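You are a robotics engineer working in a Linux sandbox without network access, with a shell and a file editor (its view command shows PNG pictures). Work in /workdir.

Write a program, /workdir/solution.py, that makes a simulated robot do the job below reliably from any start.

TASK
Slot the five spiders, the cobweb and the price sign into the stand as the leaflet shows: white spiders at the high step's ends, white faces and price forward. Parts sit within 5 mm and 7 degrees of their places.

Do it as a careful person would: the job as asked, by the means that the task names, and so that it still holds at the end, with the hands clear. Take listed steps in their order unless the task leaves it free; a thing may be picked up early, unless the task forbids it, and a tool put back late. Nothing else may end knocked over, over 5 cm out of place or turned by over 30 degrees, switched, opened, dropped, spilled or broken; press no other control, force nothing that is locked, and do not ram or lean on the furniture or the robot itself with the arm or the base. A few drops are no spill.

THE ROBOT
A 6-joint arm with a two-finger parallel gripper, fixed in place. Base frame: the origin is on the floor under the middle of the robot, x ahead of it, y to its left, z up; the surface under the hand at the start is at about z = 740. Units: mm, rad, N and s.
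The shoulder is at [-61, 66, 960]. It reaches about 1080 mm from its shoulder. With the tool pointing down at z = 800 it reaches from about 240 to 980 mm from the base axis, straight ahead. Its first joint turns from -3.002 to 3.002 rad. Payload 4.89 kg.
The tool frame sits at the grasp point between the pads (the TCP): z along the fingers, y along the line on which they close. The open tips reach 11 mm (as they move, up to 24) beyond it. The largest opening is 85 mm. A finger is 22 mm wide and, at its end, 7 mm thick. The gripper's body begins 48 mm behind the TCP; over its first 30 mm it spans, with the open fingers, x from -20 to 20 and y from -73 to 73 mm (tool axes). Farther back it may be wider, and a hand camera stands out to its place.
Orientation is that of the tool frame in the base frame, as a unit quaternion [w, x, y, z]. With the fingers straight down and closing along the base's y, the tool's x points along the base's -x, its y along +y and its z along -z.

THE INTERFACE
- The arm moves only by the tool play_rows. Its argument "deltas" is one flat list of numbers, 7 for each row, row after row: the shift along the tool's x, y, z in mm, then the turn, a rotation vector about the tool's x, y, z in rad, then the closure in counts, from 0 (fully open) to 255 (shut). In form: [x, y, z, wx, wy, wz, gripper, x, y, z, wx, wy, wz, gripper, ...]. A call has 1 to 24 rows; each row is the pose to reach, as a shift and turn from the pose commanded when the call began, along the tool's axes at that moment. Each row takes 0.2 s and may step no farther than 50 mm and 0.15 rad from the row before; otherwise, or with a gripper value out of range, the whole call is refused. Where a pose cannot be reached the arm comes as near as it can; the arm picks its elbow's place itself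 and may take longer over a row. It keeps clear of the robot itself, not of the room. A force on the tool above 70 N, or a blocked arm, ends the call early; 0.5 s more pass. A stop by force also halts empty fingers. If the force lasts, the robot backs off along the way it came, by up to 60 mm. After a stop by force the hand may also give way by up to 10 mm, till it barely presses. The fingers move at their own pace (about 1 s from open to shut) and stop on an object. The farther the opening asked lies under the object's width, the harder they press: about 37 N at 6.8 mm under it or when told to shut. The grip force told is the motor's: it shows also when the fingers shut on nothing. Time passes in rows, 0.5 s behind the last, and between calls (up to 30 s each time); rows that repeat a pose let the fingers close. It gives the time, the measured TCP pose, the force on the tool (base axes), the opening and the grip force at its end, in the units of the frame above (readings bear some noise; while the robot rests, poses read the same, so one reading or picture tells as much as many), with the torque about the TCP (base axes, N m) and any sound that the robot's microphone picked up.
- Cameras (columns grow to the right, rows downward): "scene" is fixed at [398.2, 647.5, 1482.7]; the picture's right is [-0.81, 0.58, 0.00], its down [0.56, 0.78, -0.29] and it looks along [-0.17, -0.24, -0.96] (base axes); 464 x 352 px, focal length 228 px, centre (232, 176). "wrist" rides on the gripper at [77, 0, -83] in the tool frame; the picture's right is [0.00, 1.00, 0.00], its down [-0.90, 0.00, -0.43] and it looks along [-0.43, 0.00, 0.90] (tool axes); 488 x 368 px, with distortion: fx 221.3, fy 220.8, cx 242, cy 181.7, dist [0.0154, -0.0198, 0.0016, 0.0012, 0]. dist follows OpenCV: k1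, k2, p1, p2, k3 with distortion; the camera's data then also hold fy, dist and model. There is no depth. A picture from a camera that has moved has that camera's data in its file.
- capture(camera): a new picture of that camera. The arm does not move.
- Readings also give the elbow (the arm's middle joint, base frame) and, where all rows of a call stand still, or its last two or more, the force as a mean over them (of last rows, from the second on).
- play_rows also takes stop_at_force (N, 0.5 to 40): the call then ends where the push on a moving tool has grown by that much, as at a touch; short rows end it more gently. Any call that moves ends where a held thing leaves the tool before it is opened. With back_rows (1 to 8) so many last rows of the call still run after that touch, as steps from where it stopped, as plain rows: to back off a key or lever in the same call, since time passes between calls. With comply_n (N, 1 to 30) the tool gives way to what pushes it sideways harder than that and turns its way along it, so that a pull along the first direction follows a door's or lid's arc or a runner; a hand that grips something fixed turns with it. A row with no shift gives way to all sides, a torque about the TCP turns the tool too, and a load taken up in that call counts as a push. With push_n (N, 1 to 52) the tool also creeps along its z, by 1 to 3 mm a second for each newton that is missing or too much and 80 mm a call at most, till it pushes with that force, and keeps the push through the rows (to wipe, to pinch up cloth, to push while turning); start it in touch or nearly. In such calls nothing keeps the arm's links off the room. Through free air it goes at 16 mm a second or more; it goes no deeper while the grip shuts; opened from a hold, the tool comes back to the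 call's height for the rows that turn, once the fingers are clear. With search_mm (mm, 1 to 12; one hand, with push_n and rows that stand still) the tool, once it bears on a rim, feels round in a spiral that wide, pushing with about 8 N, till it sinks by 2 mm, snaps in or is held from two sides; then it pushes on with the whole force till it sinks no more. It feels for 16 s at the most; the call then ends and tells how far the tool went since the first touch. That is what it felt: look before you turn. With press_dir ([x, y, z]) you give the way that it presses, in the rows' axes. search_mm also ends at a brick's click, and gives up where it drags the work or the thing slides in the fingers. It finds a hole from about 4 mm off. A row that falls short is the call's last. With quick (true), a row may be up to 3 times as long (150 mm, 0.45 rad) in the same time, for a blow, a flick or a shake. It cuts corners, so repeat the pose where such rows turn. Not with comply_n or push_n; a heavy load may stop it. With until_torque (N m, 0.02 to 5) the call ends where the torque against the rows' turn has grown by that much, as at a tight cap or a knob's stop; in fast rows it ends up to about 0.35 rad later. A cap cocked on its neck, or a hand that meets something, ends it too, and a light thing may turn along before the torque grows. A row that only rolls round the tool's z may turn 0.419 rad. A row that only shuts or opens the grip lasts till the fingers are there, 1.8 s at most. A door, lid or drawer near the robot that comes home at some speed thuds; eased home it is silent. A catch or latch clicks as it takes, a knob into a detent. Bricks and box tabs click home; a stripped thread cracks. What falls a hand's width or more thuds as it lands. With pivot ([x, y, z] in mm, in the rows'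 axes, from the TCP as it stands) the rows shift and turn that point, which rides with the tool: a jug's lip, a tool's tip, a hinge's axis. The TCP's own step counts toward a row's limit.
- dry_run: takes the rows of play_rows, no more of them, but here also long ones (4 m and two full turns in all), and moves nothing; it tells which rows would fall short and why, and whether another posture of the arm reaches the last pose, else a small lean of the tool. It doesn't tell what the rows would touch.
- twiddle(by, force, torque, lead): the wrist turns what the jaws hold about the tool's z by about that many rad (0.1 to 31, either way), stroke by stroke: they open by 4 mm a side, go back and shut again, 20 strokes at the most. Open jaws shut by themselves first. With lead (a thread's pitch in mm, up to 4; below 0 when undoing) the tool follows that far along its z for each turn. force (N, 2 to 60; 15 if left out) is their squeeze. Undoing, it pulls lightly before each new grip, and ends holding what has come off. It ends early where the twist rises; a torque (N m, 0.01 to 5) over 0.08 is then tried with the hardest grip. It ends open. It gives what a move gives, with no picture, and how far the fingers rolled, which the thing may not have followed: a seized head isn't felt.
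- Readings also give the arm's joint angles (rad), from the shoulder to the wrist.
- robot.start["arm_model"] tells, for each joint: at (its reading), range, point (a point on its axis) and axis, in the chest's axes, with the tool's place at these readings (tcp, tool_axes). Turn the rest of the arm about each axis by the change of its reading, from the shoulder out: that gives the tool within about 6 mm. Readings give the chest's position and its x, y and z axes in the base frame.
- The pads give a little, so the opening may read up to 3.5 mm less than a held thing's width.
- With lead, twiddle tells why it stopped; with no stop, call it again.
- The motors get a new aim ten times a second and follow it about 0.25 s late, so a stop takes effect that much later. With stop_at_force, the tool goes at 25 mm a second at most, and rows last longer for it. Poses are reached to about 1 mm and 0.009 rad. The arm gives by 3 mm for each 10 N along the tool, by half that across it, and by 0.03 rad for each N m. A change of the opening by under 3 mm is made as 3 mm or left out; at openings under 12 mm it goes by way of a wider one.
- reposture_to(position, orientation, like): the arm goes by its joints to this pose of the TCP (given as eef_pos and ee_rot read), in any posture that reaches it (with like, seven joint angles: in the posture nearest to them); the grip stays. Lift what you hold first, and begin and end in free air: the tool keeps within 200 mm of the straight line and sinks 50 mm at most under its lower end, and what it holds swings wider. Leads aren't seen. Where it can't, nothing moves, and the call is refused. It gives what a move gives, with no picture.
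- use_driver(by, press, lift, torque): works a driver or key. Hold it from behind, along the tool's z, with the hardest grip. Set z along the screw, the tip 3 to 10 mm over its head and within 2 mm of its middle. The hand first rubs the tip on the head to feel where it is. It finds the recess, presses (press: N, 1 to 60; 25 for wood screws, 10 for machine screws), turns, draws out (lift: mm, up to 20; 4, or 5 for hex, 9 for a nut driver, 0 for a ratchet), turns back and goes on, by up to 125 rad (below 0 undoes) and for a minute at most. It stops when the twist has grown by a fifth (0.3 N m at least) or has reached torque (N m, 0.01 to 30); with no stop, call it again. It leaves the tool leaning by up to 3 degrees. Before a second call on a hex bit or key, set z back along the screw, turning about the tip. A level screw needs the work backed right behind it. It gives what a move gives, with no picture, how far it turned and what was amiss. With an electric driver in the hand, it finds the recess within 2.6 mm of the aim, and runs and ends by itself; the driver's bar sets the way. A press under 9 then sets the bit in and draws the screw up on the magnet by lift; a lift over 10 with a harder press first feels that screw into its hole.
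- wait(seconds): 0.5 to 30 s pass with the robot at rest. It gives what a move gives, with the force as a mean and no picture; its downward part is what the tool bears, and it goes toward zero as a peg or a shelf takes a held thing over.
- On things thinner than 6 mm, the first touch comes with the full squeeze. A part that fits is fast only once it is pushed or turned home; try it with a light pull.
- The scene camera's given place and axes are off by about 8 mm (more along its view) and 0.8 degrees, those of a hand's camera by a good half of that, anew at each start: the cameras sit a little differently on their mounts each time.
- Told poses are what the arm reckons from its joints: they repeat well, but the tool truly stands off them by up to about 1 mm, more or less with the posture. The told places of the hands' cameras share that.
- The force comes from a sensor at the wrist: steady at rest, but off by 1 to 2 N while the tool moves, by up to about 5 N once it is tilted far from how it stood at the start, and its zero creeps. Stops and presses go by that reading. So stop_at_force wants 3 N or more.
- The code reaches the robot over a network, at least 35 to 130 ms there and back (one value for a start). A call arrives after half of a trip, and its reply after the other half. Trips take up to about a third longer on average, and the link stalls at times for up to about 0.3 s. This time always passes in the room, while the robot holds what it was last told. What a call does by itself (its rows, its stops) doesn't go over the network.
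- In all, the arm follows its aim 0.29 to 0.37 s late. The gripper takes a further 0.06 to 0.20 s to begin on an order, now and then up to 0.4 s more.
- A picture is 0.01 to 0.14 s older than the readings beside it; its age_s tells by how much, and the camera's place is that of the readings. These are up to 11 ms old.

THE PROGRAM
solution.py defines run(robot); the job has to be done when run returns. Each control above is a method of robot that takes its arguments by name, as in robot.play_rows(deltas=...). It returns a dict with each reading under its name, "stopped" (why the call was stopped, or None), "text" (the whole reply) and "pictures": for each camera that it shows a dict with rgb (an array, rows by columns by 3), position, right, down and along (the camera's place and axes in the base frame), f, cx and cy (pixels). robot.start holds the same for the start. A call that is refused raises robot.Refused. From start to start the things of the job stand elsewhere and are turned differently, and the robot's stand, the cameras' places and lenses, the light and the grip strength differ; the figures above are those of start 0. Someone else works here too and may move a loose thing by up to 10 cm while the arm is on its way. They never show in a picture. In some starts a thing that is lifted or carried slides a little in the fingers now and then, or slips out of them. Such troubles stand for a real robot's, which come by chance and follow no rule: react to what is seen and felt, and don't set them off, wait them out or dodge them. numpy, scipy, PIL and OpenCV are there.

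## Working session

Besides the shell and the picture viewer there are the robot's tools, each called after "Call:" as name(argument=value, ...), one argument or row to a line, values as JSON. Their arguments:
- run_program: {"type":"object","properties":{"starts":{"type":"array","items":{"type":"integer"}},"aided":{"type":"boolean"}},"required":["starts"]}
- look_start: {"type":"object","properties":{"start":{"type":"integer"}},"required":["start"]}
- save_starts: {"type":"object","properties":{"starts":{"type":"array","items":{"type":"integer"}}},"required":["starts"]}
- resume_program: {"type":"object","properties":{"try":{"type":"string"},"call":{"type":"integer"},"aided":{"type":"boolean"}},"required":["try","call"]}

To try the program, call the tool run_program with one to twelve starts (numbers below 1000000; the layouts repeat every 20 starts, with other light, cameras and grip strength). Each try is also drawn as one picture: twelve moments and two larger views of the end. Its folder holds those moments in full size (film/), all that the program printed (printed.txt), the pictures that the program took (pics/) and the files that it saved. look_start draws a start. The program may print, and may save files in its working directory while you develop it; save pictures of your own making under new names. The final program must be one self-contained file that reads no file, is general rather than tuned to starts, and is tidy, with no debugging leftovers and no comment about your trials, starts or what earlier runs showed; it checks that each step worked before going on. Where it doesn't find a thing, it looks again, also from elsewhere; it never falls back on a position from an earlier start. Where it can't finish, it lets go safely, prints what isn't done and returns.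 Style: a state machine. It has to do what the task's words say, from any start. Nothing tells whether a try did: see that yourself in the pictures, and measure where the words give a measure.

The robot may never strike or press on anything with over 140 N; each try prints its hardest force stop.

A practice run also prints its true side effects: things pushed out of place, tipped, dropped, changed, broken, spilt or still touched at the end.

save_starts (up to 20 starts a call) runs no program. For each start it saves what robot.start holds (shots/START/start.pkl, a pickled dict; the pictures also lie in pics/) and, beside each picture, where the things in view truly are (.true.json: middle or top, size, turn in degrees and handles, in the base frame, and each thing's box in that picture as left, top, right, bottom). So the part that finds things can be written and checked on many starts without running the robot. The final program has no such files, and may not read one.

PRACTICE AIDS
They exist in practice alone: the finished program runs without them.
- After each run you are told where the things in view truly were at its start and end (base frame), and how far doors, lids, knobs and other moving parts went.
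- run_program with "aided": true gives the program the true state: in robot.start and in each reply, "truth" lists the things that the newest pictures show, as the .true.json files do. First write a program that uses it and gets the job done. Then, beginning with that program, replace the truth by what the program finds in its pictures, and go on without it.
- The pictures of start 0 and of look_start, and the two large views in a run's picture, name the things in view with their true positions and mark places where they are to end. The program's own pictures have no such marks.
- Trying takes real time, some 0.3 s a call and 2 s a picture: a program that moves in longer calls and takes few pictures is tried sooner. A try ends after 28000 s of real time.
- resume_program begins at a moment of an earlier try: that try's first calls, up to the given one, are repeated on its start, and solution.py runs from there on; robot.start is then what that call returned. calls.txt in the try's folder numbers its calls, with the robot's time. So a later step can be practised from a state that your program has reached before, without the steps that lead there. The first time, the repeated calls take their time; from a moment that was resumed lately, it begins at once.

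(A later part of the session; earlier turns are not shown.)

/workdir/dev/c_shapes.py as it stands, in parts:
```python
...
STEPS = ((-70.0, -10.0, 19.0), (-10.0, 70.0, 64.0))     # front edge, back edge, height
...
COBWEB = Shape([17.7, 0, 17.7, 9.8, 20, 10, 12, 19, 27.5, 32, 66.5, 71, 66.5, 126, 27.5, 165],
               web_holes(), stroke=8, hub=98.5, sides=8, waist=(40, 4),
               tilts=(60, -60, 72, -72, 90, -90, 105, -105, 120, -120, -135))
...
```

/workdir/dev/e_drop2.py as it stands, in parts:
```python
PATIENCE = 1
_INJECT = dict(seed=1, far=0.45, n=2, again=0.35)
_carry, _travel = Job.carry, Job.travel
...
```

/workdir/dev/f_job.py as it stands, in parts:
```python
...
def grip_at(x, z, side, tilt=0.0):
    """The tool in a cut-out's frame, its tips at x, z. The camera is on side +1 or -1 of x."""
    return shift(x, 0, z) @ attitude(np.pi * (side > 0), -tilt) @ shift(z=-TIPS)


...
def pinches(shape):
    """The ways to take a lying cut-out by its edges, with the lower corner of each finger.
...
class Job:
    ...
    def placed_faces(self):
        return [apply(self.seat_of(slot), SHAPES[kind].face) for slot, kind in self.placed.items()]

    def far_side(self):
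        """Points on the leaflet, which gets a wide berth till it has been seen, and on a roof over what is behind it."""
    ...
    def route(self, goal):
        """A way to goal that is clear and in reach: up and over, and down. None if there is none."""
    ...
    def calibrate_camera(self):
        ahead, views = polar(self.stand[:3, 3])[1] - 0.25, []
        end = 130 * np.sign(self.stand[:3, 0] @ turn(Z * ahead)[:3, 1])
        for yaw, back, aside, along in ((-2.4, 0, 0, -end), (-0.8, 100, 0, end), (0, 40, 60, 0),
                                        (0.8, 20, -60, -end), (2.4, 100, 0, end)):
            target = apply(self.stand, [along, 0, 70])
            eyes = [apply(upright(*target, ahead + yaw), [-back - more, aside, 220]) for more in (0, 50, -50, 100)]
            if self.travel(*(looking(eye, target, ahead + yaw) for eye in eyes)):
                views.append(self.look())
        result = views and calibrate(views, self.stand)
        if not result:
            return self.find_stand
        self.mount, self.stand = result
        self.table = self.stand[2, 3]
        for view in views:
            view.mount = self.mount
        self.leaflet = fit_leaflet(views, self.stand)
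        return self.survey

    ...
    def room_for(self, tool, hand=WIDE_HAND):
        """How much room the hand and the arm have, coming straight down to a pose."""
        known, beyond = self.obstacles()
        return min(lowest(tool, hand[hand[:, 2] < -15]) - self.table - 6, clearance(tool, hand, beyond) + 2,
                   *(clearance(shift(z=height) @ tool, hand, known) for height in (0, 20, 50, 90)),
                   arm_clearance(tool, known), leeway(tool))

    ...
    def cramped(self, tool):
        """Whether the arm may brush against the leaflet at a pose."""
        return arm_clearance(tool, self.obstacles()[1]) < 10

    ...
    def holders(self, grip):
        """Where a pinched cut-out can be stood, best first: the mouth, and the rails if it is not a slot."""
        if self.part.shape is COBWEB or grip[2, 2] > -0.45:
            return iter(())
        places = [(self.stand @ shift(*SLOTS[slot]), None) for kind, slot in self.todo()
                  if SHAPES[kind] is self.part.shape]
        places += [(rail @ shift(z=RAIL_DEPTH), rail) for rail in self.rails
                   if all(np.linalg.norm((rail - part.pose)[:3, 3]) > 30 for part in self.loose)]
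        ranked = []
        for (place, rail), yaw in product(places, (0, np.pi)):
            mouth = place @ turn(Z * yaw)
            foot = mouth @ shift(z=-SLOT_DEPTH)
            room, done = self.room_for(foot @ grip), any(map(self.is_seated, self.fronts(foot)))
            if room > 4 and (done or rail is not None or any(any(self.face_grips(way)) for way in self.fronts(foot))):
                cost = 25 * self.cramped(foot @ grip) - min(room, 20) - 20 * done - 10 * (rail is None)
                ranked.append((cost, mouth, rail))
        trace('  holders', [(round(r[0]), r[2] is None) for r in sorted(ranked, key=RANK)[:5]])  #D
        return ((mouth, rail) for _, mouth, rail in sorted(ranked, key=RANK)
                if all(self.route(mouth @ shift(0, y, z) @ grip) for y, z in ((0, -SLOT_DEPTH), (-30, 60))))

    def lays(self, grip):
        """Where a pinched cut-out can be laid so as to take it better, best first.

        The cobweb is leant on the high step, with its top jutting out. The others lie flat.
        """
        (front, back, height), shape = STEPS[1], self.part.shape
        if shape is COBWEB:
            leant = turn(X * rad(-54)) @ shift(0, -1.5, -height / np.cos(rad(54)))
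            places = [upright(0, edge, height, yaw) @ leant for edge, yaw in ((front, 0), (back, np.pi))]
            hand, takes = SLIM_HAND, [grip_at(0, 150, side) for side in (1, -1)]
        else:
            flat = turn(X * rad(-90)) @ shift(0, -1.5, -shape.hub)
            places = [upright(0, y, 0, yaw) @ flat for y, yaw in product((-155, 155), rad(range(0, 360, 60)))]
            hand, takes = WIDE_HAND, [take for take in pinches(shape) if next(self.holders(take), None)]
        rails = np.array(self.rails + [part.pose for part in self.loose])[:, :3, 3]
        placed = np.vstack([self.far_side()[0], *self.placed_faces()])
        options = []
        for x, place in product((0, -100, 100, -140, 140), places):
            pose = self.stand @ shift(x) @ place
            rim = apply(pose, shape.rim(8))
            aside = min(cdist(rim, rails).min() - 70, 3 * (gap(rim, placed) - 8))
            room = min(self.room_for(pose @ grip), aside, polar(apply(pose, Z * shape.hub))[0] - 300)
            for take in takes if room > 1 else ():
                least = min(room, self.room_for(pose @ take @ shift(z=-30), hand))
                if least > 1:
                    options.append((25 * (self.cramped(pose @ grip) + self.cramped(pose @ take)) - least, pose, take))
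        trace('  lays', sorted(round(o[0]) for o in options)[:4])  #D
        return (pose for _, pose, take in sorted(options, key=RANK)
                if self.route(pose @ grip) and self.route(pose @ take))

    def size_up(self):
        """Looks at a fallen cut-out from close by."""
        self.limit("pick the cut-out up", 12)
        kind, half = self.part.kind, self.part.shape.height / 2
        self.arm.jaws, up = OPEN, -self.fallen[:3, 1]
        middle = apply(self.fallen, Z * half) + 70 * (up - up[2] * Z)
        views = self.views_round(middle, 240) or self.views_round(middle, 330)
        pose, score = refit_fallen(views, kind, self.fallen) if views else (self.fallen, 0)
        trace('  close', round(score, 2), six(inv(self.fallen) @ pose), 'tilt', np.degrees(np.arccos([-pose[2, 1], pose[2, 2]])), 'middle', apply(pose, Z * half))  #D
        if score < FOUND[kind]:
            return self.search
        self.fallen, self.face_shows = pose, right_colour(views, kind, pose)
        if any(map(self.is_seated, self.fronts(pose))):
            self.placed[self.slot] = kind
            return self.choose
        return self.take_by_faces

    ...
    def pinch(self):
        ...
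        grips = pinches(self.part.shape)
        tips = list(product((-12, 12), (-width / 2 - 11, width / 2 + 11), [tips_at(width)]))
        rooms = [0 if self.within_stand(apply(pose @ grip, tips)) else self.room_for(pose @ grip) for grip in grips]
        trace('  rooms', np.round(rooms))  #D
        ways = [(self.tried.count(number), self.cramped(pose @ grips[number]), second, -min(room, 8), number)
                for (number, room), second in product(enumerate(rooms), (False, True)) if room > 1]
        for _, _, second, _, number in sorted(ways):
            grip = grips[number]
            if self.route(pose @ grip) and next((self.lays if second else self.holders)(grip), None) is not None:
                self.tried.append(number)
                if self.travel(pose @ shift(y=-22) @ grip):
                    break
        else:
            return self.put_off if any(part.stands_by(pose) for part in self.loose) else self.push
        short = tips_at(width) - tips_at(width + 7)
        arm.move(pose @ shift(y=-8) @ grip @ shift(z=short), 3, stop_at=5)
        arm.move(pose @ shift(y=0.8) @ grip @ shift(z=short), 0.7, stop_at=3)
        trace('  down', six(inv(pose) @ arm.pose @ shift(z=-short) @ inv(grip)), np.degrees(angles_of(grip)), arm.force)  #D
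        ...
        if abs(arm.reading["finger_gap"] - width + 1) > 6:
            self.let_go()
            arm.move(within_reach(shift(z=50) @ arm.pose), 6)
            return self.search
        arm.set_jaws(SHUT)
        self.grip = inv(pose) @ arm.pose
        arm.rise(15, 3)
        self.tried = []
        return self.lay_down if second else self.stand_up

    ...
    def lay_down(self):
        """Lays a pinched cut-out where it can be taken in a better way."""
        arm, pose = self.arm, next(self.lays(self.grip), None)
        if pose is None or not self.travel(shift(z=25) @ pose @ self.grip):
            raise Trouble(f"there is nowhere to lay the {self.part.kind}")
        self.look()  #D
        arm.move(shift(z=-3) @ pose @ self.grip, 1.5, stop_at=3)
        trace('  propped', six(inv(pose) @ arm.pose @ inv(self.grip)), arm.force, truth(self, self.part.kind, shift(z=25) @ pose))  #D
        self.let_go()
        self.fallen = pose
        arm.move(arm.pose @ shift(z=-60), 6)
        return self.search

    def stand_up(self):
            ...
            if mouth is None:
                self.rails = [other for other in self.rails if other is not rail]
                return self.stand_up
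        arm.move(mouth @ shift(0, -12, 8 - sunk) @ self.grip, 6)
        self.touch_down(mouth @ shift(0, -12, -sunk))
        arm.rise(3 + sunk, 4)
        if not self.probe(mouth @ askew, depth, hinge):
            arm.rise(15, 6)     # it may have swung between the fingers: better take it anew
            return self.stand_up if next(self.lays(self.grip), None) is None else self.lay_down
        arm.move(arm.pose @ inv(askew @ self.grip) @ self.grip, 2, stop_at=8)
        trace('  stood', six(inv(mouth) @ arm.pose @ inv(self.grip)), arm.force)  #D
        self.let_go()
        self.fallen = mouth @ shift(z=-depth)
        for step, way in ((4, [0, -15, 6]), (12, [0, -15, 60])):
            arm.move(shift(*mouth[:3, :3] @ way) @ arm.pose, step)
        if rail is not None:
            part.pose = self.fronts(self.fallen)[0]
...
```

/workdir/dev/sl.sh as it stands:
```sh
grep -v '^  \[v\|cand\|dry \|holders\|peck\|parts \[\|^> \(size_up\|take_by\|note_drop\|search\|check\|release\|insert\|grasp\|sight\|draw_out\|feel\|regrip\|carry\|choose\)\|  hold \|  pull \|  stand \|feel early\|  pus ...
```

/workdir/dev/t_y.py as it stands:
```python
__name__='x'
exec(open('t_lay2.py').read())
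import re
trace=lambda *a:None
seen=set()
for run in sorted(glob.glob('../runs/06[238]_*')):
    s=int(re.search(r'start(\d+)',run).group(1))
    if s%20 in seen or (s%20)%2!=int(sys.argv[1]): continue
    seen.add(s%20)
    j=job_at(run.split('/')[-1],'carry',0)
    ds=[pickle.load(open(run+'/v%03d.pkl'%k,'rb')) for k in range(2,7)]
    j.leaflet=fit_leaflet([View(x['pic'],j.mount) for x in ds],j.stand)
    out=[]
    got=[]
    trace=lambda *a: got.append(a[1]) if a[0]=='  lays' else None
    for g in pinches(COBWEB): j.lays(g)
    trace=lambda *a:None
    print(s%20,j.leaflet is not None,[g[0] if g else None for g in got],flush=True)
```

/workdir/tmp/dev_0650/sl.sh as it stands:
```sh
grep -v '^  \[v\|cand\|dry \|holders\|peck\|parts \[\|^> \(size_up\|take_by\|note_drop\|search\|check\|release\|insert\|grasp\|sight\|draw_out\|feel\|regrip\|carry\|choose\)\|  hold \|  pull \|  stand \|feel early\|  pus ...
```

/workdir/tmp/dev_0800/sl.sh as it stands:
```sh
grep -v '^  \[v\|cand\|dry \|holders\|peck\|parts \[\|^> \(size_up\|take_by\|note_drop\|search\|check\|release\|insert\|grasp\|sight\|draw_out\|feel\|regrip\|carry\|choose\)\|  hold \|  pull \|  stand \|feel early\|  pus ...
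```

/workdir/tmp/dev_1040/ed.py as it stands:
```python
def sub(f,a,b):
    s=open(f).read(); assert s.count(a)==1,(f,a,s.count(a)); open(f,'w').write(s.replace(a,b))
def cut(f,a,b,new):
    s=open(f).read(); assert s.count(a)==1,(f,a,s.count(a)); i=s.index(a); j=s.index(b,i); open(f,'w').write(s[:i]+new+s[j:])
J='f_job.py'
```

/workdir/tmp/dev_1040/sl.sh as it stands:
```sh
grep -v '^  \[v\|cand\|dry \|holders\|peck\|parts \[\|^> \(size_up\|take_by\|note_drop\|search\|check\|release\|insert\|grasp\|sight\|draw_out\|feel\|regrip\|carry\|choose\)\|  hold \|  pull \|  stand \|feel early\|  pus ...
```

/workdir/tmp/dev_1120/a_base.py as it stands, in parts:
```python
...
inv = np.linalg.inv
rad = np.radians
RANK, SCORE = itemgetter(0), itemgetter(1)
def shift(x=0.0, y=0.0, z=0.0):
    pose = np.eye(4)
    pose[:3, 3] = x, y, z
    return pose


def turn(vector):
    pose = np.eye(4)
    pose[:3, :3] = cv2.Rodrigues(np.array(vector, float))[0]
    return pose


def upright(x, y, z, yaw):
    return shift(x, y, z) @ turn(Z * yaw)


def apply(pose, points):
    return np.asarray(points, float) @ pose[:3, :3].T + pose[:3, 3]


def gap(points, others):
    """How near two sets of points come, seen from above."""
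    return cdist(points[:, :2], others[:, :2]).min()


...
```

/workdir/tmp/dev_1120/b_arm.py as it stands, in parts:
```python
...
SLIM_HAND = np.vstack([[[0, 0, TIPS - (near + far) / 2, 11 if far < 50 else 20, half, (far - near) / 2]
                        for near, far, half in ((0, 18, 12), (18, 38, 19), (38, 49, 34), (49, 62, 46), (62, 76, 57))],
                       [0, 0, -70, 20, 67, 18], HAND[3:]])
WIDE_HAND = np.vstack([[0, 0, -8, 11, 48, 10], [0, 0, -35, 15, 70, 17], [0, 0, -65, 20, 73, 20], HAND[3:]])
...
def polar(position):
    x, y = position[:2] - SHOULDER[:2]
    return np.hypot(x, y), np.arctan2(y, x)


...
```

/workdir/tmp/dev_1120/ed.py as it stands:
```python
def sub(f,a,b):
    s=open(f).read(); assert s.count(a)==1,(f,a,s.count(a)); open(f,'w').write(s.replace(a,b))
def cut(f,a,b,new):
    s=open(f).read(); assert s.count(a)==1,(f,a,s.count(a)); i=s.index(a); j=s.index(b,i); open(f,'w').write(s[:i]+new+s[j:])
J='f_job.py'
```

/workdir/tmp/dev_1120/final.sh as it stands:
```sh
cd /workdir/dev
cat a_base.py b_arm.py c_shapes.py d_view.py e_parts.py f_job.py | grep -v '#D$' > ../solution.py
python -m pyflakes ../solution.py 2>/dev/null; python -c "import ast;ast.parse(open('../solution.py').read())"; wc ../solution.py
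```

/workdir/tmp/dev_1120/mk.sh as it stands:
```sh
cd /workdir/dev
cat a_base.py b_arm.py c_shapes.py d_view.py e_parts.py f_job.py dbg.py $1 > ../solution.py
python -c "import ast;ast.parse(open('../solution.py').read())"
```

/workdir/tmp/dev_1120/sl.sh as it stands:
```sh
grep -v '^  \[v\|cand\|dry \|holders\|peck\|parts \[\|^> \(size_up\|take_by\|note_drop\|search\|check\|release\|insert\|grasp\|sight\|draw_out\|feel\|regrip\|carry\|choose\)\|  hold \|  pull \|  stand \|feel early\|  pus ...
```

```bash
cd /workdir/dev; cat > /tmp/p5.py <<'E'
from ed import *
sub(J,'''        for view in views:
            view.mount = self.mount
''','')
cut(J,'''    def lays(self, grip):''','''    def size_up(self):''','''    def leans(self, grip):
        """Where a pinched cobweb can be leant on the high step, its top jutting out to be taken by the faces."""
        front, back, height = STEPS[1]
        leant, settled = (turn(-X * angle) @ shift(0, -1.5, -height / np.cos(angle)) for angle in rad([54, 59]))
        places = [upright(0, edge, height, yaw) @ leant for edge, yaw in ((front, 0), (back, np.pi))]
        takes = [inv(leant) @ settled @ grip_at(0, 150, side) for side in (1, -1)]
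        return self.spots(grip, places, takes, SLIM_HAND)

    def leads_on(self, grip):
        """Whether a pinch will do as it is: to lean the cobweb, or to stand another cut-out up."""
        return any(True for _ in (self.leans if self.part.shape is COBWEB else self.holders)(grip))

    def flats(self, grip):
        """Where a pinched cut-out can be laid flat for a better pinch: the cobweb on the high step, others by the stand."""
        shape = self.part.shape
        levels = [(30, STEPS[1][2])] if shape is COBWEB else [(-155, 0), (155, 0)]
        flat = turn(X * rad(-90)) @ shift(0, -1.5, -shape.hub)
        places = [upright(0, *level, yaw) @ flat for level, yaw in product(levels, rad(range(0, 360, 60)))]
        return self.spots(grip, places, list(filter(self.leads_on, pinches(shape))), WIDE_HAND)

    def lay_for(self, grip):
        """The best place to put down what is pinched like this; None if there is none."""
        leant = next(self.leans(grip), None) if self.part.shape is COBWEB else None
        return next(self.flats(grip), None) if leant is None else leant

    def spots(self, grip, places, takes, hand):
        """Those of the places, moved along the stand, with room to let go and for one of the takes. Best first."""
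        shape, rails = self.part.shape, np.array(self.rails + [part.pose for part in self.loose])[:, :3, 3]
        fixed = np.vstack([self.far_side()[0], *self.placed_faces()])
        options = []
        for x, place in product((0, -100, 100, -140, 140), places):
            pose = self.stand @ shift(x) @ place
            rim = apply(pose, shape.rim(8))
            aside = min(cdist(rim, rails).min() - 70, 3 * (gap(rim, fixed) - 5))
            room = min(self.room_for(pose @ grip), aside, polar(apply(pose, Z * shape.hub))[0] - 300)
            for take in takes if room > 3 else ():
                least = min(room, *(self.room_for(pose @ take @ shift(z=-back), hand) for back in (3, 35)))
                if least > 3:
                    options.append((25 * (self.cramped(pose @ grip) + self.cramped(pose @ take)) - least, pose, take))
        trace('  lays', sorted(round(o[0]) for o in options)[:4])  #D
        return (pose for _, pose, take in sorted(options, key=RANK)
                if self.route(pose @ grip) and self.route(pose @ take))

''')
sub(J,'''        if self.part.shape is COBWEB or grip[2, 2] > -0.45:
''','''        if grip[2, 2] > -0.45:
''')
sub(J,'''            if self.route(pose @ grip) and next((self.lays if second else self.holders)(grip), None) is not None:
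''','''            if self.route(pose @ grip) and (self.lay_for(grip) is not None if second else self.leads_on(grip)):
''')
sub(J,'''        return self.lay_down if second else self.stand_up''','''        return self.lay_down if second or self.part.shape is COBWEB else self.stand_up''')
sub(J,'''        arm, pose = self.arm, next(self.lays(self.grip), None)''','''        arm, pose = self.arm, self.lay_for(self.grip)''')
sub(J,'''self.stand_up if next(self.lays(self.grip), None) is None else''','''self.stand_up if self.lay_for(self.grip) is None else''')
E
PYTHONPATH=. python /tmp/p5.py; grep -n "self.lays" f_job.py
python - <<'E'
s=open('t_y.py').read()
s=s.replace("for g in pinches(COBWEB): j.lays(g)","for g in pinches(COBWEB): j.leans(g)\n    a=list(got); t=time.time(); b=[]\n    if s%20 in (1,2,4,11,16,13):\n      for g in pinches(COBWEB): j.flats(g); b.append(got[-1][:1])\n    got=a")
s=s.replace("for g in got],flush","for g in got],b,round(time.time()-t),flush")
open('t_y.py','w').write(s)
E
python t_y.py 0 > /tmp/y0.txt & python t_y.py 1 > /tmp/y1.txt; wait; echo "(60, -60, 72, -72, 90, -90, 105, -105, 120, -120, -135)"; cat /tmp/y0.txt /tmp/y1.txt | sort -n
```

```text
(60, -60, 72, -72, 90, -90, 105, -105, 120, -120, -135)
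0 True [None, -9, None, -9, None, None, None, None, None, None, None] [] 0
1 True [None, -9, None, -7, None, None, None, None, None, None, None] [[-33], [-25], [-33], [-49], [-33], [-39], [-25], [-46], [-25], [-25], [-25]] 15
2 True [None, -9, None, None, None, None, None, None, None, None, None] [[-20], [-25], [-21], [-27], [-21], [-27], [-21], [-27], [-18], [-21], [-15]] 14
3 True [-9, -9, -9, -9, -6, -9, None, -9, None, -9, None] [] 0
4 True [None, -9, None, None, None, None, None, None, None, None, None] [[-20], [-25], [-21], [-27], [-21], [-27], [-21], [-27], [-21], [-21], [-21]] 15
5 True [-9, -9, -9, -9, -6, -9, None, -9, None, -9, None] [] 0
6 True [None, -9, None, -9, None, None, None, None, None, None, None] [] 0
7 True [-9, -9, -9, -9, -6, -9, None, -9, None, -9, None] [] 0
8 True [-9, -9, -9, -9, -6, -9, None, -9, None, -9, None] [] 0
9 True [-9, -9, -9, -9, -6, -9, None, None, None, None, None] [] 0
10 True [-9, -9, -9, -9, -6, -9, None, -9, None, -9, None] [] 0
11 True [None, -9, None, None, None, None, None, None, None, None, None] [[-22], [-25], [-22], [-27], [-22], [-27], [-22], [-24], [-22], [-22], [-22]] 15
12 True [-9, -9, -9, -9, -6, -9, None, -9, None, -9, None] [] 0
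13 True [None, -9, None, None, None, None, None, None, None, None, None] [[-20], [-25], [-21], [-27], [-21], [-27], [-21], [-27], [-21], [-21], [-21]] 17
14 True [-9, -9, -9, -9, -6, -9, None, -9, None, -9, None] [] 0
15 True [-9, -9, -9, -9, -6, -9, None, -9, None, -9, None] [] 0
16 True [None, -9, None, None, None, None, None, None, None, None, None] [[-24], [-25], [-24], [-27], [-24], [-27], [-24], [-27], [-19], [-19], [-15]] 11
17 True [None, -9, None, -9, None, None, None, None, None, None, None] [] 0
18 True [-9, -9, -9, -9, -6, -9, None, -9, None, -9, None] [] 0
19 True [-9, -9, -9, -9, None, None, None, None, None, None, None] [] 0
```

```bash
cd /workdir/dev; cat > /tmp/p6.py <<'E'
from ed import *
sub(J,'''least = min(room, *(self.room_for(pose @ take @ shift(z=-back), hand) for back in (3, 35)))''','''least = min(room, self.room_for(pose @ take @ shift(z=-35), hand))''')
E
PYTHONPATH=. python /tmp/p6.py; sh final.sh; python lint.py; awk 'length>120{print FILENAME": "FNR": "length}' ../solution.py; sed 's/self.plan = \[int(s) for s in rng.permutation(7)\[:_INJECT\[.n.\]\]\]/self.plan = [0]/; s/again=0.35/again=0.1/' e_drop2.py > e_drop3.py; grep -n "self.plan = \|again=" e_drop3.py; sh mk.sh e_drop3.py
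```

```text
 1856 11782 93019 ../solution.py
LONG 1051 121 """Points on the leaflet, which gets a wide berth till it has been seen, and on 
LONG 1611 124 """Where a pinched cut-out can be laid flat for a better pinch: the cobweb on th
UNDEFINED set()
1857 lines
../solution.py: 1051: 121
../solution.py: 1611: 124
3:_INJECT = dict(seed=1, far=0.45, n=2, again=0.1)
18:    if 'plan' not in self.__dict__: self.plan = [0]
```

Call:
run_program(
  starts=[233,236,241,242,244,251],
  aided=true,
)

```text
start 233: the program ran to its end; ended at 1784 s after 663 calls; force stops 0; side effects: none; picture: runs/072_start233/film.png
truly, at the start (base frame, mm): stepped display stand middle [324.0, 506.0, 772.0], turned -40.0 degrees; brown display spider middle [60.0, 690.0, 803.0], turned -36.0 degrees; brown display spider middle [558.0, 220.0, 803.0], turned -52.0 degrees; brown display spider middle [653.0, 293.0, 803.0], turned -52.0 degrees; white display spider middle [96.0, 739.0, 803.0], turned -36.0 degrees; white display spider middle [605.0, 256.0, 803.0], turned -52.0 degrees; cobweb cutout middle [130.0, 785.0, 836.0], turned -36.0 degrees; price sign middle [510.0, 183.0, 782.0], turned -52.0 degrees; spider and cobweb board middle [78.0, 715.0, 751.0], turned -36.0 degrees; dust cap middle [18.0, 880.0, 760.0], turned -45.0 degrees; focus lens middle [64.0, 926.0, 763.0], turned -45.0 degrees
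truly, at the end (base frame, mm): stepped display stand middle [324.0, 506.0, 772.0], turned -40.0 degrees; brown display spider middle [60.0, 690.0, 803.0], turned -36.0 degrees; brown display spider middle [558.0, 220.0, 803.0], turned -52.0 degrees; brown display spider middle [653.0, 293.0, 803.0], turned -52.0 degrees; white display spider middle [96.0, 739.0, 803.0], turned -36.0 degrees; white display spider middle [605.0, 256.0, 803.0], turned -52.0 degrees; cobweb cutout middle [438.0, 603.0, 749.0], turned 91.0 degrees; spider leaflet middle [562.0, 703.0, 873.0], turned -36.0 degrees; orange t-shirt middle [784.0, 415.0, 772.0], its own corners (two of the hem, then the upper outer ends) [[731.0, 356.0, 741.0], [776.0, 413.0, 741.0], [888.0, 381.0, 741.0], [691.0, 431.0, 741.0]], the middle of its top edge [859.0, 459.0, 745.0], 21% lying open
carry: injected
push: too many tries to get at the fallen cut-out
push: too many tries to get at the fallen cut-out
Not done: no cobweb is in slot 1.
Not done: no brown spider is in slot 2.
Not done: no white spider is in slot 3.
Not done: no white spider is in slot 4.
Not done: no brown spider is in slot 5.
Not done: no brown spider is in slot 6.
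Not done: no price sign is in slot 7.

start 236: the program ran to its end; ended at 591 s after 253 calls; force stops 0; side effects: none; picture: runs/072_start236/film.png
truly, at the start (base frame, mm): stepped display stand middle [313.0, 383.0, 772.0], turned -36.0 degrees; brown display spider middle [52.0, 608.0, 803.0], turned -48.0 degrees; brown display spider middle [513.0, 141.0, 803.0], turned -48.0 degrees; brown display spider middle [602.0, 220.0, 803.0], turned -48.0 degrees; white display spider middle [97.0, 648.0, 803.0], turned -48.0 degrees; white display spider middle [557.0, 180.0, 803.0], turned -48.0 degrees; cobweb cutout middle [140.0, 687.0, 836.0], turned -48.0 degrees; price sign middle [468.0, 101.0, 782.0], turned -48.0 degrees; spider leaflet middle [486.0, 591.0, 873.0], turned -53.0 degrees; spider and price board middle [535.0, 160.0, 751.0], turned -48.0 degrees
truly, at the end (base frame, mm): stepped display stand middle [313.0, 383.0, 772.0], turned -36.0 degrees; brown display spider middle [52.0, 609.0, 803.0], turned -48.0 degrees; brown display spider middle [513.0, 141.0, 803.0], turned -48.0 degrees; brown display spider middle [602.0, 220.0, 803.0], turned -48.0 degrees; white display spider middle [98.0, 648.0, 803.0], turned -48.0 degrees; white display spider middle [557.0, 180.0, 803.0], turned -48.0 degrees; cobweb cutout middle [345.0, 427.0, 877.0], turned 143.0 degrees; price sign middle [468.0, 101.0, 782.0], turned -48.0 degrees; spider leaflet middle [486.0, 591.0, 873.0], turned -53.0 degrees; spider and price board middle [535.0, 160.0, 751.0], turned -48.0 degrees
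carry: injected
All seven cut-outs are in their slots.

start 241: the program ran to its end; ended at 1241 s after 504 calls; force stops 0; side effects: none; picture: runs/072_start241/film.png
truly, at the start (base frame, mm): stepped display stand middle [389.0, 326.0, 772.0], turned 128.0 degrees; brown display spider middle [120.0, 530.0, 803.0], turned -44.0 degrees; brown display spider middle [599.0, 53.0, 803.0], turned -60.0 degrees; brown display spider middle [702.0, 114.0, 803.0], turned -60.0 degrees; white display spider middle [161.0, 573.0, 803.0], turned -44.0 degrees; white display spider middle [651.0, 84.0, 803.0], turned -60.0 degrees; cobweb cutout middle [202.0, 614.0, 836.0], turned -44.0 degrees; price sign middle [547.0, 23.0, 782.0], turned -60.0 degrees; spider leaflet middle [588.0, 496.0, 873.0], turned -52.0 degrees; spider and cobweb board middle [141.0, 551.0, 751.0], turned -44.0 degrees
truly, at the end (base frame, mm): stepped display stand middle [389.0, 326.0, 772.0], turned 128.0 degrees; brown display spider middle [120.0, 530.0, 803.0], turned -44.0 degrees; brown display spider middle [599.0, 53.0, 803.0], turned -60.0 degrees; white display spider middle [161.0, 573.0, 803.0], turned -44.0 degrees; white display spider middle [651.0, 84.0, 803.0], turned -60.0 degrees; cobweb cutout middle [345.0, 290.0, 877.0], turned 128.0 degrees; spider leaflet middle [588.0, 496.0, 873.0], turned -52.0 degrees
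carry: injected
lay_down: injected
All seven cut-outs are in their slots.

start 242: the program ran to its end; ended at 999 s after 306 calls; force stops 0; side effects: none; picture: runs/072_start242/film.png
truly, at the start (base frame, mm): stepped display stand middle [395.0, 618.0, 772.0], turned -34.0 degrees; brown display spider middle [116.0, 786.0, 803.0], turned -42.0 degrees; brown display spider middle [605.0, 314.0, 803.0], turned -45.0 degrees; brown display spider middle [690.0, 399.0, 803.0], turned -45.0 degrees; white display spider middle [156.0, 831.0, 803.0], turned -42.0 degrees; white display spider middle [647.0, 357.0, 803.0], turned -45.0 degrees; cobweb cutout middle [194.0, 874.0, 836.0], turned -42.0 degrees; price sign middle [563.0, 272.0, 782.0], turned -45.0 degrees; spider and cobweb board middle [136.0, 809.0, 751.0], turned -42.0 degrees
truly, at the end (base frame, mm): stepped display stand middle [395.0, 618.0, 772.0], turned -34.0 degrees; brown display spider middle [115.0, 786.0, 803.0], turned -42.0 degrees; brown display spider middle [605.0, 314.0, 803.0], turned -45.0 degrees; brown display spider middle [690.0, 399.0, 803.0], turned -45.0 degrees; white display spider middle [155.0, 831.0, 803.0], turned -42.0 degrees; white display spider middle [647.0, 357.0, 803.0], turned -45.0 degrees; cobweb cutout middle [287.0, 777.0, 806.0], turned -6.0 degrees; price sign middle [563.0, 272.0, 782.0], turned -45.0 degrees; spider leaflet middle [578.0, 843.0, 873.0], turned -31.0 degrees
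carry: injected
search: the dropped cobweb was not found
search: the dropped cobweb was not found
Not done: no cobweb is in slot 1.
Not done: no brown spider is in slot 2.
Not done: no white spider is in slot 3.
Not done: no white spider is in slot 4.
Not done: no brown spider is in slot 5.
Not done: no brown spider is in slot 6.
Not done: no price sign is in slot 7.

start 244: the program ran to its end; ended at 663 s after 260 calls; force stops 0; side effects: none; picture: runs/072_start244/film.png
truly, at the start (base frame, mm): stepped display stand middle [395.0, 449.0, 772.0], turned -43.0 degrees; brown display spider middle [54.0, 630.0, 803.0], turned -46.0 degrees; brown display spider middle [532.0, 124.0, 803.0], turned -60.0 degrees; brown display spider middle [635.0, 185.0, 803.0], turned -60.0 degrees; white display spider middle [97.0, 671.0, 803.0], turned -46.0 degrees; white display spider middle [583.0, 154.0, 803.0], turned -60.0 degrees; cobweb cutout middle [139.0, 711.0, 836.0], turned -46.0 degrees; price sign middle [480.0, 93.0, 782.0], turned -60.0 degrees; spider leaflet middle [590.0, 656.0, 873.0], turned -35.0 degrees; spider and price board middle [557.0, 139.0, 751.0], turned -60.0 degrees
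truly, at the end (base frame, mm): stepped display stand middle [395.0, 449.0, 772.0], turned -43.0 degrees; brown display spider middle [54.0, 630.0, 803.0], turned -46.0 degrees; brown display spider middle [532.0, 124.0, 803.0], turned -60.0 degrees; brown display spider middle [635.0, 185.0, 803.0], turned -60.0 degrees; white display spider middle [97.0, 671.0, 803.0], turned -46.0 degrees; white display spider middle [583.0, 154.0, 803.0], turned -60.0 degrees; cobweb cutout middle [434.0, 491.0, 877.0], turned -43.0 degrees; price sign middle [480.0, 93.0, 782.0], turned -60.0 degrees; spider leaflet middle [590.0, 656.0, 873.0], turned -35.0 degrees
carry: injected
lay_down: injected
All seven cut-outs are in their slots.

start 251: the program ran to its end; ended at 319 s after 120 calls; force stops 0; side effects: none; picture: runs/072_start251/film.png
truly, at the start (base frame, mm): stepped display stand middle [561.0, 499.0, 772.0], turned -39.0 degrees; brown display spider middle [212.0, 619.0, 803.0], turned -28.0 degrees; brown display spider middle [742.0, 184.0, 803.0], turned -39.0 degrees; brown display spider middle [818.0, 278.0, 803.0], turned -39.0 degrees; white display spider middle [240.0, 672.0, 803.0], turned -28.0 degrees; white display spider middle [780.0, 231.0, 803.0], turned -39.0 degrees; cobweb cutout middle [267.0, 723.0, 836.0], turned -28.0 degrees; price sign middle [705.0, 138.0, 782.0], turned -39.0 degrees; spider and cobweb board middle [226.0, 645.0, 751.0], turned -28.0 degrees
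truly, at the end (base frame, mm): stepped display stand middle [561.0, 499.0, 772.0], turned -39.0 degrees; brown display spider middle [212.0, 619.0, 803.0], turned -28.0 degrees; brown display spider middle [742.0, 184.0, 803.0], turned -39.0 degrees; brown display spider middle [818.0, 278.0, 803.0], turned -39.0 degrees; white display spider middle [240.0, 672.0, 803.0], turned -28.0 degrees; white display spider middle [780.0, 231.0, 803.0], turned -39.0 degrees; cobweb cutout middle [596.0, 544.0, 877.0], turned -39.0 degrees; spider leaflet middle [774.0, 677.0, 873.0], turned -63.0 degrees
carry: injected
All seven cut-outs are in their slots.
```

```bash
cd /workdir; W=140 sh dev/sl.sh 072_start233 | grep -v "no route\|^ pushes\|^ lays \[\]" | head -60
```

```text
> find_stand None t 0.0 call 0
> calibrate_camera None t 5.5 call 5
cal 5 29 0.15 [-3.514119745155822, 1.8671472355255057, 5.1432973251344745, -0.0013664719339037984, -0.001241644187401921, 0.0039023313587233
 leaflet 2.93 (([557.19, 705.41, 740.51]), -35.464874669461764)
> survey None t 40.1 call 26
 chose cobweb [128.54 785.31] [ 0. 41.7 64. ] [ 0. 0. 98.] [180. -0. 0.] roll [-1.2 -1.58 -1.58]
DROP cobweb carry 165.1 moved [-1.4 -2. 96.24]
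 FELL 0.77 (([386.83, 645.34, 753.53]), ([ 9.29, 96.73])) [([387.0, 646.0, 754.0], 91.0, 9)]
 close 0.86 [ 1.21 -0.05 1.09 0.04 -0.08 -0.32] tilt [ 9.48 96.69] middle [385.72 646.42 753.64]
> pinch 0 t 261.0 call 101
 rooms [ 0. 0. 0. 0. 0. 0. 0. 0. 0. 0. -30.]
> push 0 t 261.0 call 101
 on it False True [-1.13 -1.23 -5.24 0.14 0.05 -0.03] [-1.2 -0.4 0.3]
 dragged [ 0.5 -47.7 1. ] [-1. 0.7 -0.6]
 FELL 0.87 (([386.3 , 646.32, 751.91]), ([ 8.91, 96.52])) [([387.0, 646.0, 754.0], 91.0, 9)]
 close 0.87 [ 0.09 -2.05 0.35 -0.15 0.02 -0.63] tilt [ 9.45 96.66] middle [385.74 646.26 753.7 ]
> pinch 0 t 393.6 call 147
 rooms [ 0. 0. 0. 0. 0. 0. 0. 0. 0. 0. -30.]
> push 0 t 393.6 call 147
 on it False False [ 0.46 0.44 0.44 -0.03 0.05 0.11] [-0.6 -0.2 0.4]
 dragged [-47.6 0.3 0. ] [-0.7 -0.3 -0.2]
 FELL 0.83 (([367.26, 660.03, 755.16]), ([11.71, 98.1 ])) [([369.0, 660.0, 757.0], 95.0, 11)]
 close 0.85 [ 0.05 -1.49 -0.46 -0.25 -0.04 0.16] tilt [11.76 98.36] middle [367.57 659.88 756.33]
> pinch 0 t 518.2 call 193
 rooms [ 0. 0. 0. 0. 0. 0. 0. 0. 0. 0. -31.]
> push 0 t 518.2 call 193
 on it False False [ 0.25 -0.26 0.37 -0.26 -0.02 0.25] [-0.7 0.7 0. ]
 dragged [ 1.1 -4.1 0.2] [-0.8 0.1 -0.2]
 FELL 0.84 (([371.47, 657.17, 755.63]), ([10.63, 98.31])) [([372.0, 657.0, 757.0], 95.0, 11)]
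 close 0.85 [-0.09 -1.98 0.06 -0.59 0.06 -0.11] tilt [11.17 98.88] middle [371.27 657.03 756.72]
> pinch 0 t 634.9 call 238
 rooms [ 0. 0. 0. 0. 0. 0. 0. 0. 0. 0. -35.]
> push 0 t 634.9 call 238
 on it False False [ 0.26 0.04 -0.16 -0.25 -0.06 -0.04] [-0.4 -0.1 0.9]
 dragged [-48.5 0. 0.4] [-0.2 -0.1 -0.5]
 FELL 0.84 (([365.16, 663.2 , 753.53]), ([10.32, 97.06])) [([367.0, 663.0, 755.0], 91.0, 10)]
 close 0.86 [ 0.18 -1.57 -0.65 -0.33 -0.08 0.11] tilt [10.47 97.39] middle [365.68 663.13 754.7 ]
> pinch 0 t 754.7 call 283
 rooms [ 0. 0. 0. 0. 0. 0. 0. 0. 0. 0. -26.]
> push 0 t 754.7 call 283
 on it False False [ 0.03 -0.6 0.27 -0.07 0.07 -0.14] [-0.2 0.7 0.8]
 dragged [-15.3 0.5 0.3] [-1.2 0.5 0.3]
 FELL 0.83 (([364.44, 664. , 753.61]), ([10.37, 96.7 ])) [([366.0, 664.0, 755.0], 90.0, 10)]
 close 0.85 [ 0.21 -1.27 -0.5 -0.14 -0.05 0.03] tilt [10.44 96.85] middle [364.81 663.98 754.73]
> pinch 0 t 876.4 call 329
 rooms [ 0. 0. 0. 0. 0. 0. 0. 0. 0. 0. -25.]
> push 0 t 876.4 call 329
TROUBLE push too many tries to get at the fallen cut-out
> back_off 0 t 876.4 call 329
> survey 0 t 883.4 call 331
 FELL 0.85 (([364.31, 663.82, 753.96]), ([10.46, 96.81])) [([366.0, 664.0, 755.0], 90.0, 10)]
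 close 0.86 [ 0.3 -1.19 -0.6 -0.13 -0.02 -0.01] tilt [10.55 96.94] middle [364.78 663.94 755.05]
> pinch 0 t 1187.1 call 435
 rooms [ 0. 0. 0. 0. 0. 0. 0. 0. 0. 0. -25.]
> push 0 t 1187.1 call 435
 on it False True [ 0.45 -0.38 -2.13 0.02 -0. -0. ] [-3. -4.9 7.6]
 dragged [ 0.5 -47.5 1. ] [0. 0.1 0.3]
 FELL 0.85 (([374.69, 655.84, 752.52]), ([ 8.9 , 97.05])) [([375.0, 656.0, 754.0], 91.0, 9)]
 close 0.87 [ 0.32 -1.43 0.28 -0.1 -0.01 -0.63] tilt [ 9.38 97.15] middle [374.25 656.03 753.78]
> pinch 0 t 1310.0 call 481
```

```bash
cd /workdir; W=140 sh dev/sl.sh 072_start242 | grep -v "no route\|^ pushes\|^ lays \[\]" | head -40; grep -h "leaflet" runs/072*/log.txt | cut -c1-120
```

```text
> find_stand None t 0.0 call 0
> calibrate_camera None t 5.2 call 5
cal 5 29 0.16 [4.726689044144177, -0.28198608848159484, 1.7864617660662947, -0.0008010849282908877, -0.0038378037251736346, 0.00361960818984
 leaflet 3.0 (([577.83, 839.58, 740.8 ]), -30.474611446429563)
> survey None t 38.9 call 26
 chose cobweb [193.69 873.4 ] [ 0. 41.7 64. ] [ 0. 0. 98.] [180. -0. 0.] roll [-1.15 -1.66 -1.66]
DROP cobweb carry 163.3 moved [ 47.46 -48.38 145.09]
 FELL 0.31 (([434.6 , 825.39, 768.13]), ([100.08, 30.61])) [([287.0, 777.0, 806.0], -6.0, 99)]
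 FELL 0.31 (([266.17, 808.28, 836.22]), ([81.56, 18.07])) [([287.0, 777.0, 806.0], -6.0, 99)]
 FELL 0.36 (([187.43, 857.27, 771.37]), ([45.46, 49.46])) [([287.0, 777.0, 806.0], -6.0, 99)]
 FELL 0.35 (([124.66, 809.81, 864.03]), ([ 47.81, 136.62])) [([287.0, 777.0, 806.0], -6.0, 99)]
 FELL 0.32 (([141.26, 754.79, 829.09]), ([61.33, 45.6 ])) [([287.0, 777.0, 806.0], -6.0, 99)]
 FELL 0.0 False [([287.0, 777.0, 806.0], -6.0, 99)]
TROUBLE search the dropped cobweb was not found
> back_off 0 t 445.9 call 153
> survey 0 t 477.9 call 155
 FELL 0.37 (([ 79.74, 824.22, 823.56]), ([60.6, 32. ])) [([287.0, 777.0, 806.0], -6.0, 99)]
 FELL 0.35 (([131.83, 764.98, 858.88]), ([ 64.7 , 134.45])) [([287.0, 777.0, 806.0], -6.0, 99)]
 FELL 0.35 (([191.06, 753.61, 850.07]), ([69.88, 73.93])) [([287.0, 777.0, 806.0], -6.0, 99)]
 FELL 0.36 (([159.15, 797.17, 865.88]), ([ 50.39, 129.44])) [([287.0, 777.0, 806.0], -6.0, 99)]
 FELL 0.31 (([248.84, 792.05, 764.31]), ([58.31, 57.84])) [([287.0, 777.0, 806.0], -6.0, 99)]
 FELL 0.0 False [([287.0, 777.0, 806.0], -6.0, 99)]
TROUBLE search the dropped cobweb was not found
> give_up 0 t 965.1 call 305
  leaflet 2.93 (array([557.19, 705.41, 740.51]), -35.464874669461764)
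  leaflet 2.96 (array([488.39, 587.07, 740.62]), -52.479952167497885)
  leaflet 3.53 (array([590.42, 492.14, 740.53]), -51.380921974254655)
  leaflet 3.0 (array([577.83, 839.58, 740.8 ]), -30.474611446429563)
  leaflet 3.4 (array([590.88, 652.02, 740.4 ]), -34.749799498084805)
  leaflet 2.7 (array([757.46, 706.94, 740.5 ]), -63.00343241960027)
```

```bash
cd /workdir/runs; ls 072_start242/v* | sed -n 8,22p | tr '\n' ' '; grep -n "\[v0\|FELL" 072_start242/log.txt | sed -n 8,24p | cut -c1-30 | tr '\n' ' '; python /workdir/tmp/show.py /workdir/tmp/a.png 1 3 072_start242/v01[1-6].pkl 072_start233/v01[3-8].pkl; grep -n "def find_fallen" -B62 -A50 ../dev/e_parts.py | cut -d- -f2- | cut -c1-170
```

```text
072_start242/v008.pkl 072_start242/v009.pkl 072_start242/v010.pkl 072_start242/v011.pkl 072_start242/v012.pkl 072_start242/v013.pkl 072_start242/v014.pkl 072_start242/v015.pkl 072_start242/v016.pkl 072_start242/v017.pkl 072_start242/v018.pkl 072_start242/v019.pkl 072_start242/v020.pkl 072_start242/v021.pkl 072_start242/v022.pkl 14:  [v008] 16:  [v009] 18:  [v010] 20:  [v011] 25:  [v012] 35:  [v013] 36:  [v014] 37:  [v015] 46:  FELL 0.31 (array([434.6 , 47:  [v016] 48:  [v017] 49:  [v018] 50:  [v019] 59:  FELL 0.31 (array([266.17, 60:  [v020] 61:  [v021] 62:  [v022]     """Score, sights and pose of each way that a cut-out may lie round middle."""
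    shape = SHAPES[kind]
    for sights in strokes(views, shape):
        for view, layer in sights:
            for pose in scan_fallen(view, layer, shape, middle, reach):
                ray = (pose - view.pose)[:3, 3] / (pose - view.pose)[2, 3]
                poses = [shift(*ray * height) @ pose @ shift(z=-shape.height / 2) for height in range(0, 115, 6)]
                scores = [agreement(sights, kind, pose, 3.0) for pose in poses]
                yield max(scores), sights, poses[np.argmax(scores)]


def leaning_guesses(views, kind, middle, reach):
    """Score, sights and pose of each way that a cut-out may lean steeply round middle."""
    sights = [(view, cv2.GaussianBlur(face_layer(view, kind), (0, 0), 1.0)) for view in views]
    ways = [*product(range(8, 57, 4), [0]), *product((0, 16), (-45, -30, -15, 15, 30, 45))]
    for view, (lean, roll) in product(views, rad(ways)):
        for pose in scan_parts(view, kind, middle + Z * RAIL_FLOOR, reach / 2, lean, roll)[:3]:
            yield agreement(sights, kind, pose, 3.0), sights, pose


def crossings(layer):
    """The two pixels of a picture where the most bright lines cross."""
    arms = []
    for angle in rad(np.arange(0, 360, 5)):
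        brush = np.zeros((41, 41), np.float32)
        u, v = np.int32(np.round(20 + np.outer([np.cos(angle), np.sin(angle)], np.arange(4, 20, 0.5))))
        np.add.at(brush, (v, u), 1 / len(u))
        arms.append(cv2.filter2D(layer, -1, brush))
    lines = np.minimum(arms[:36], arms[36:])
    ridges = lines - (np.roll(lines, 3, 0) + np.roll(lines, -3, 0)) / 2
    ridges *= lines == maximum_filter1d(lines, 5, axis=0, mode="wrap")
    score = np.sort(ridges, axis=0)[-4:-1].sum(0)
    v, u = np.nonzero(score == cv2.dilate(score, np.ones((25, 25))))
    return np.column_stack([u, v])[np.argsort(-score[v, u])[:2]]


def web_guesses(views, table):
    """Score, sights and pose of each way that the cobweb may lie or lean, wherever its hub shows."""
    points, cover = COBWEB.template(5, 5, 2.5)
    inner = np.linalg.norm(points - Z * COBWEB.hub, axis=1) < 56
    points, cover = points[inner] - Z * COBWEB.hub, cover[inner] - cover[inner].mean()
    lies = [lying(toward, tilt, spin) for tilt, spin in rad([*product(range(0, 91, 10), np.arange(0, 45, 7.5))])
            for toward in np.linspace(0, 2 * np.pi, int(36 * np.sin(tilt)) + 1, endpoint=False)]
    turned = np.array([apply(lie, points) for lie in lies])
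    for view, layer in chain(*strokes(views, COBWEB)):
        for pixel in crossings(layer):
            hubs = np.vstack([view.on_level(pixel, table + height) for height in range(2, 120, 14)])
            values = np.array([view.sample(layer, turned + hub) for hub in hubs])
            scores = values @ cover / np.linalg.norm(cover) / np.sqrt(len(cover) * (values.var(-1) + 9))
            hub, lie = np.unravel_index(scores.argmax(), scores.shape)
            yield scores.max(), [(view, layer)], shift(*hubs[hub]) @ lies[lie] @ shift(z=-COBWEB.hub)


def refit_fallen(views, kind, pose):
    """Fits a fallen cut-out that is already near pose, whichever way its tab points."""
    shape, sights = SHAPES[kind], [(view, telling_layer(view, kind, pose)) for view in views]
    poses = [pose @ shape.spun(angle) for angle in rad(range(0, 360, 15))]
    scores = np.array([agreement(sights, kind, pose, 3.0) for pose in poses])
    best = np.argsort(-scores * (scores == maximum_filter1d(scores, 3, mode="wrap")))[:2]
    return max((refit_part(views, kind, poses[number], range(6), shape.hub) for number in best), key=SCORE)


272:def find_fallen(views, kind, middle, reach, others):
    """Score and pose of a cut-out lying or leaning round middle, other than those with their hubs at others."""
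    shape, best = SHAPES[kind], (0.0, None)

    def possible(pose):
        red, blue = face_tints(views, kind, pose)
        apart = all(np.linalg.norm(apply(pose, Z * shape.hub) - other) > 15 for other in others)
        return apart and red < 0.55 and blue < 0.2      # neither orange cloth nor the stand

    scans = [scan(views, kind, middle, reach) for scan in (lying_guesses, leaning_guesses)]
    for guesses in [web_guesses(views, middle[2])] if shape is COBWEB else scans:
        ranked = sorted(guesses, key=RANK, reverse=True)
        for _, sights, pose in islice((guess for guess in ranked if possible(guess[2])), 8):
            pose, _ = fit_part(sights, kind, pose, range(6), shape.hub)
            pose, score = refit_fallen([view for view, _ in sights], kind, pose)
            trace('    cand', round(_, 2), round(score, 2), apply(pose, Z * shape.hub), np.degrees(np.arccos(-pose[2, 1])).round())  #D
            if score > best[0] and possible(pose):
                best = score, pose
            if best[0] > 0.8:
                return best
    return best


def measure_held(view, shape, pose, reach):
    """How far a held cut-out, seen edge-on over purple, lies off a pose, along its x.

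    It shows as a dark band, and the band's end tells. None if no clear end is within reach.
    """
    eye = apply(inv(pose), view.pose[:3, 3])
    side = -np.sign((pose[:3, 0] @ view.pose[:3, 1]))       # the picture's top is at this side

    def bearings(points):
        return np.arctan2(side * (points[:, 0] - eye[0]), eye[2] - points[:, 2])

    rim = shape.rim(0.25)
    end = rim[bearings(rim).argmax()]
    distance = np.hypot(*(end - eye)[::2])
    angles = bearings(rim).max() + np.arange(-reach, reach, 0.2) / distance
    ys = np.arange(-10, 10.1, 0.2)
    fan = np.column_stack([eye[0] + side * distance * np.sin(angles), 0 * angles,
                           eye[2] - distance * np.cos(angles)])
    points = apply(pose, fan[:, None] + ys[:, None] * Y)
    blue, purple = view.sample(view.rgb[..., 2], points), view.sample(view.purple, points)
    dark = np.clip(1 - blue / np.maximum(grey_closing(blue, (1, 45), mode="nearest"), 1), 0, 1)
    column = len(ys) // 2
    along = dark[:, column - 4:column + 5].mean(1)
    last = np.cumsum(along - 0.3).argmax()
    if not 30 <= last < len(along) - 20:
        return None
    core = blue[last - 15:last + 15, column - 4:column + 5].mean(1)
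    inside, outside = core[:5].mean(), core[-5:].mean()
```

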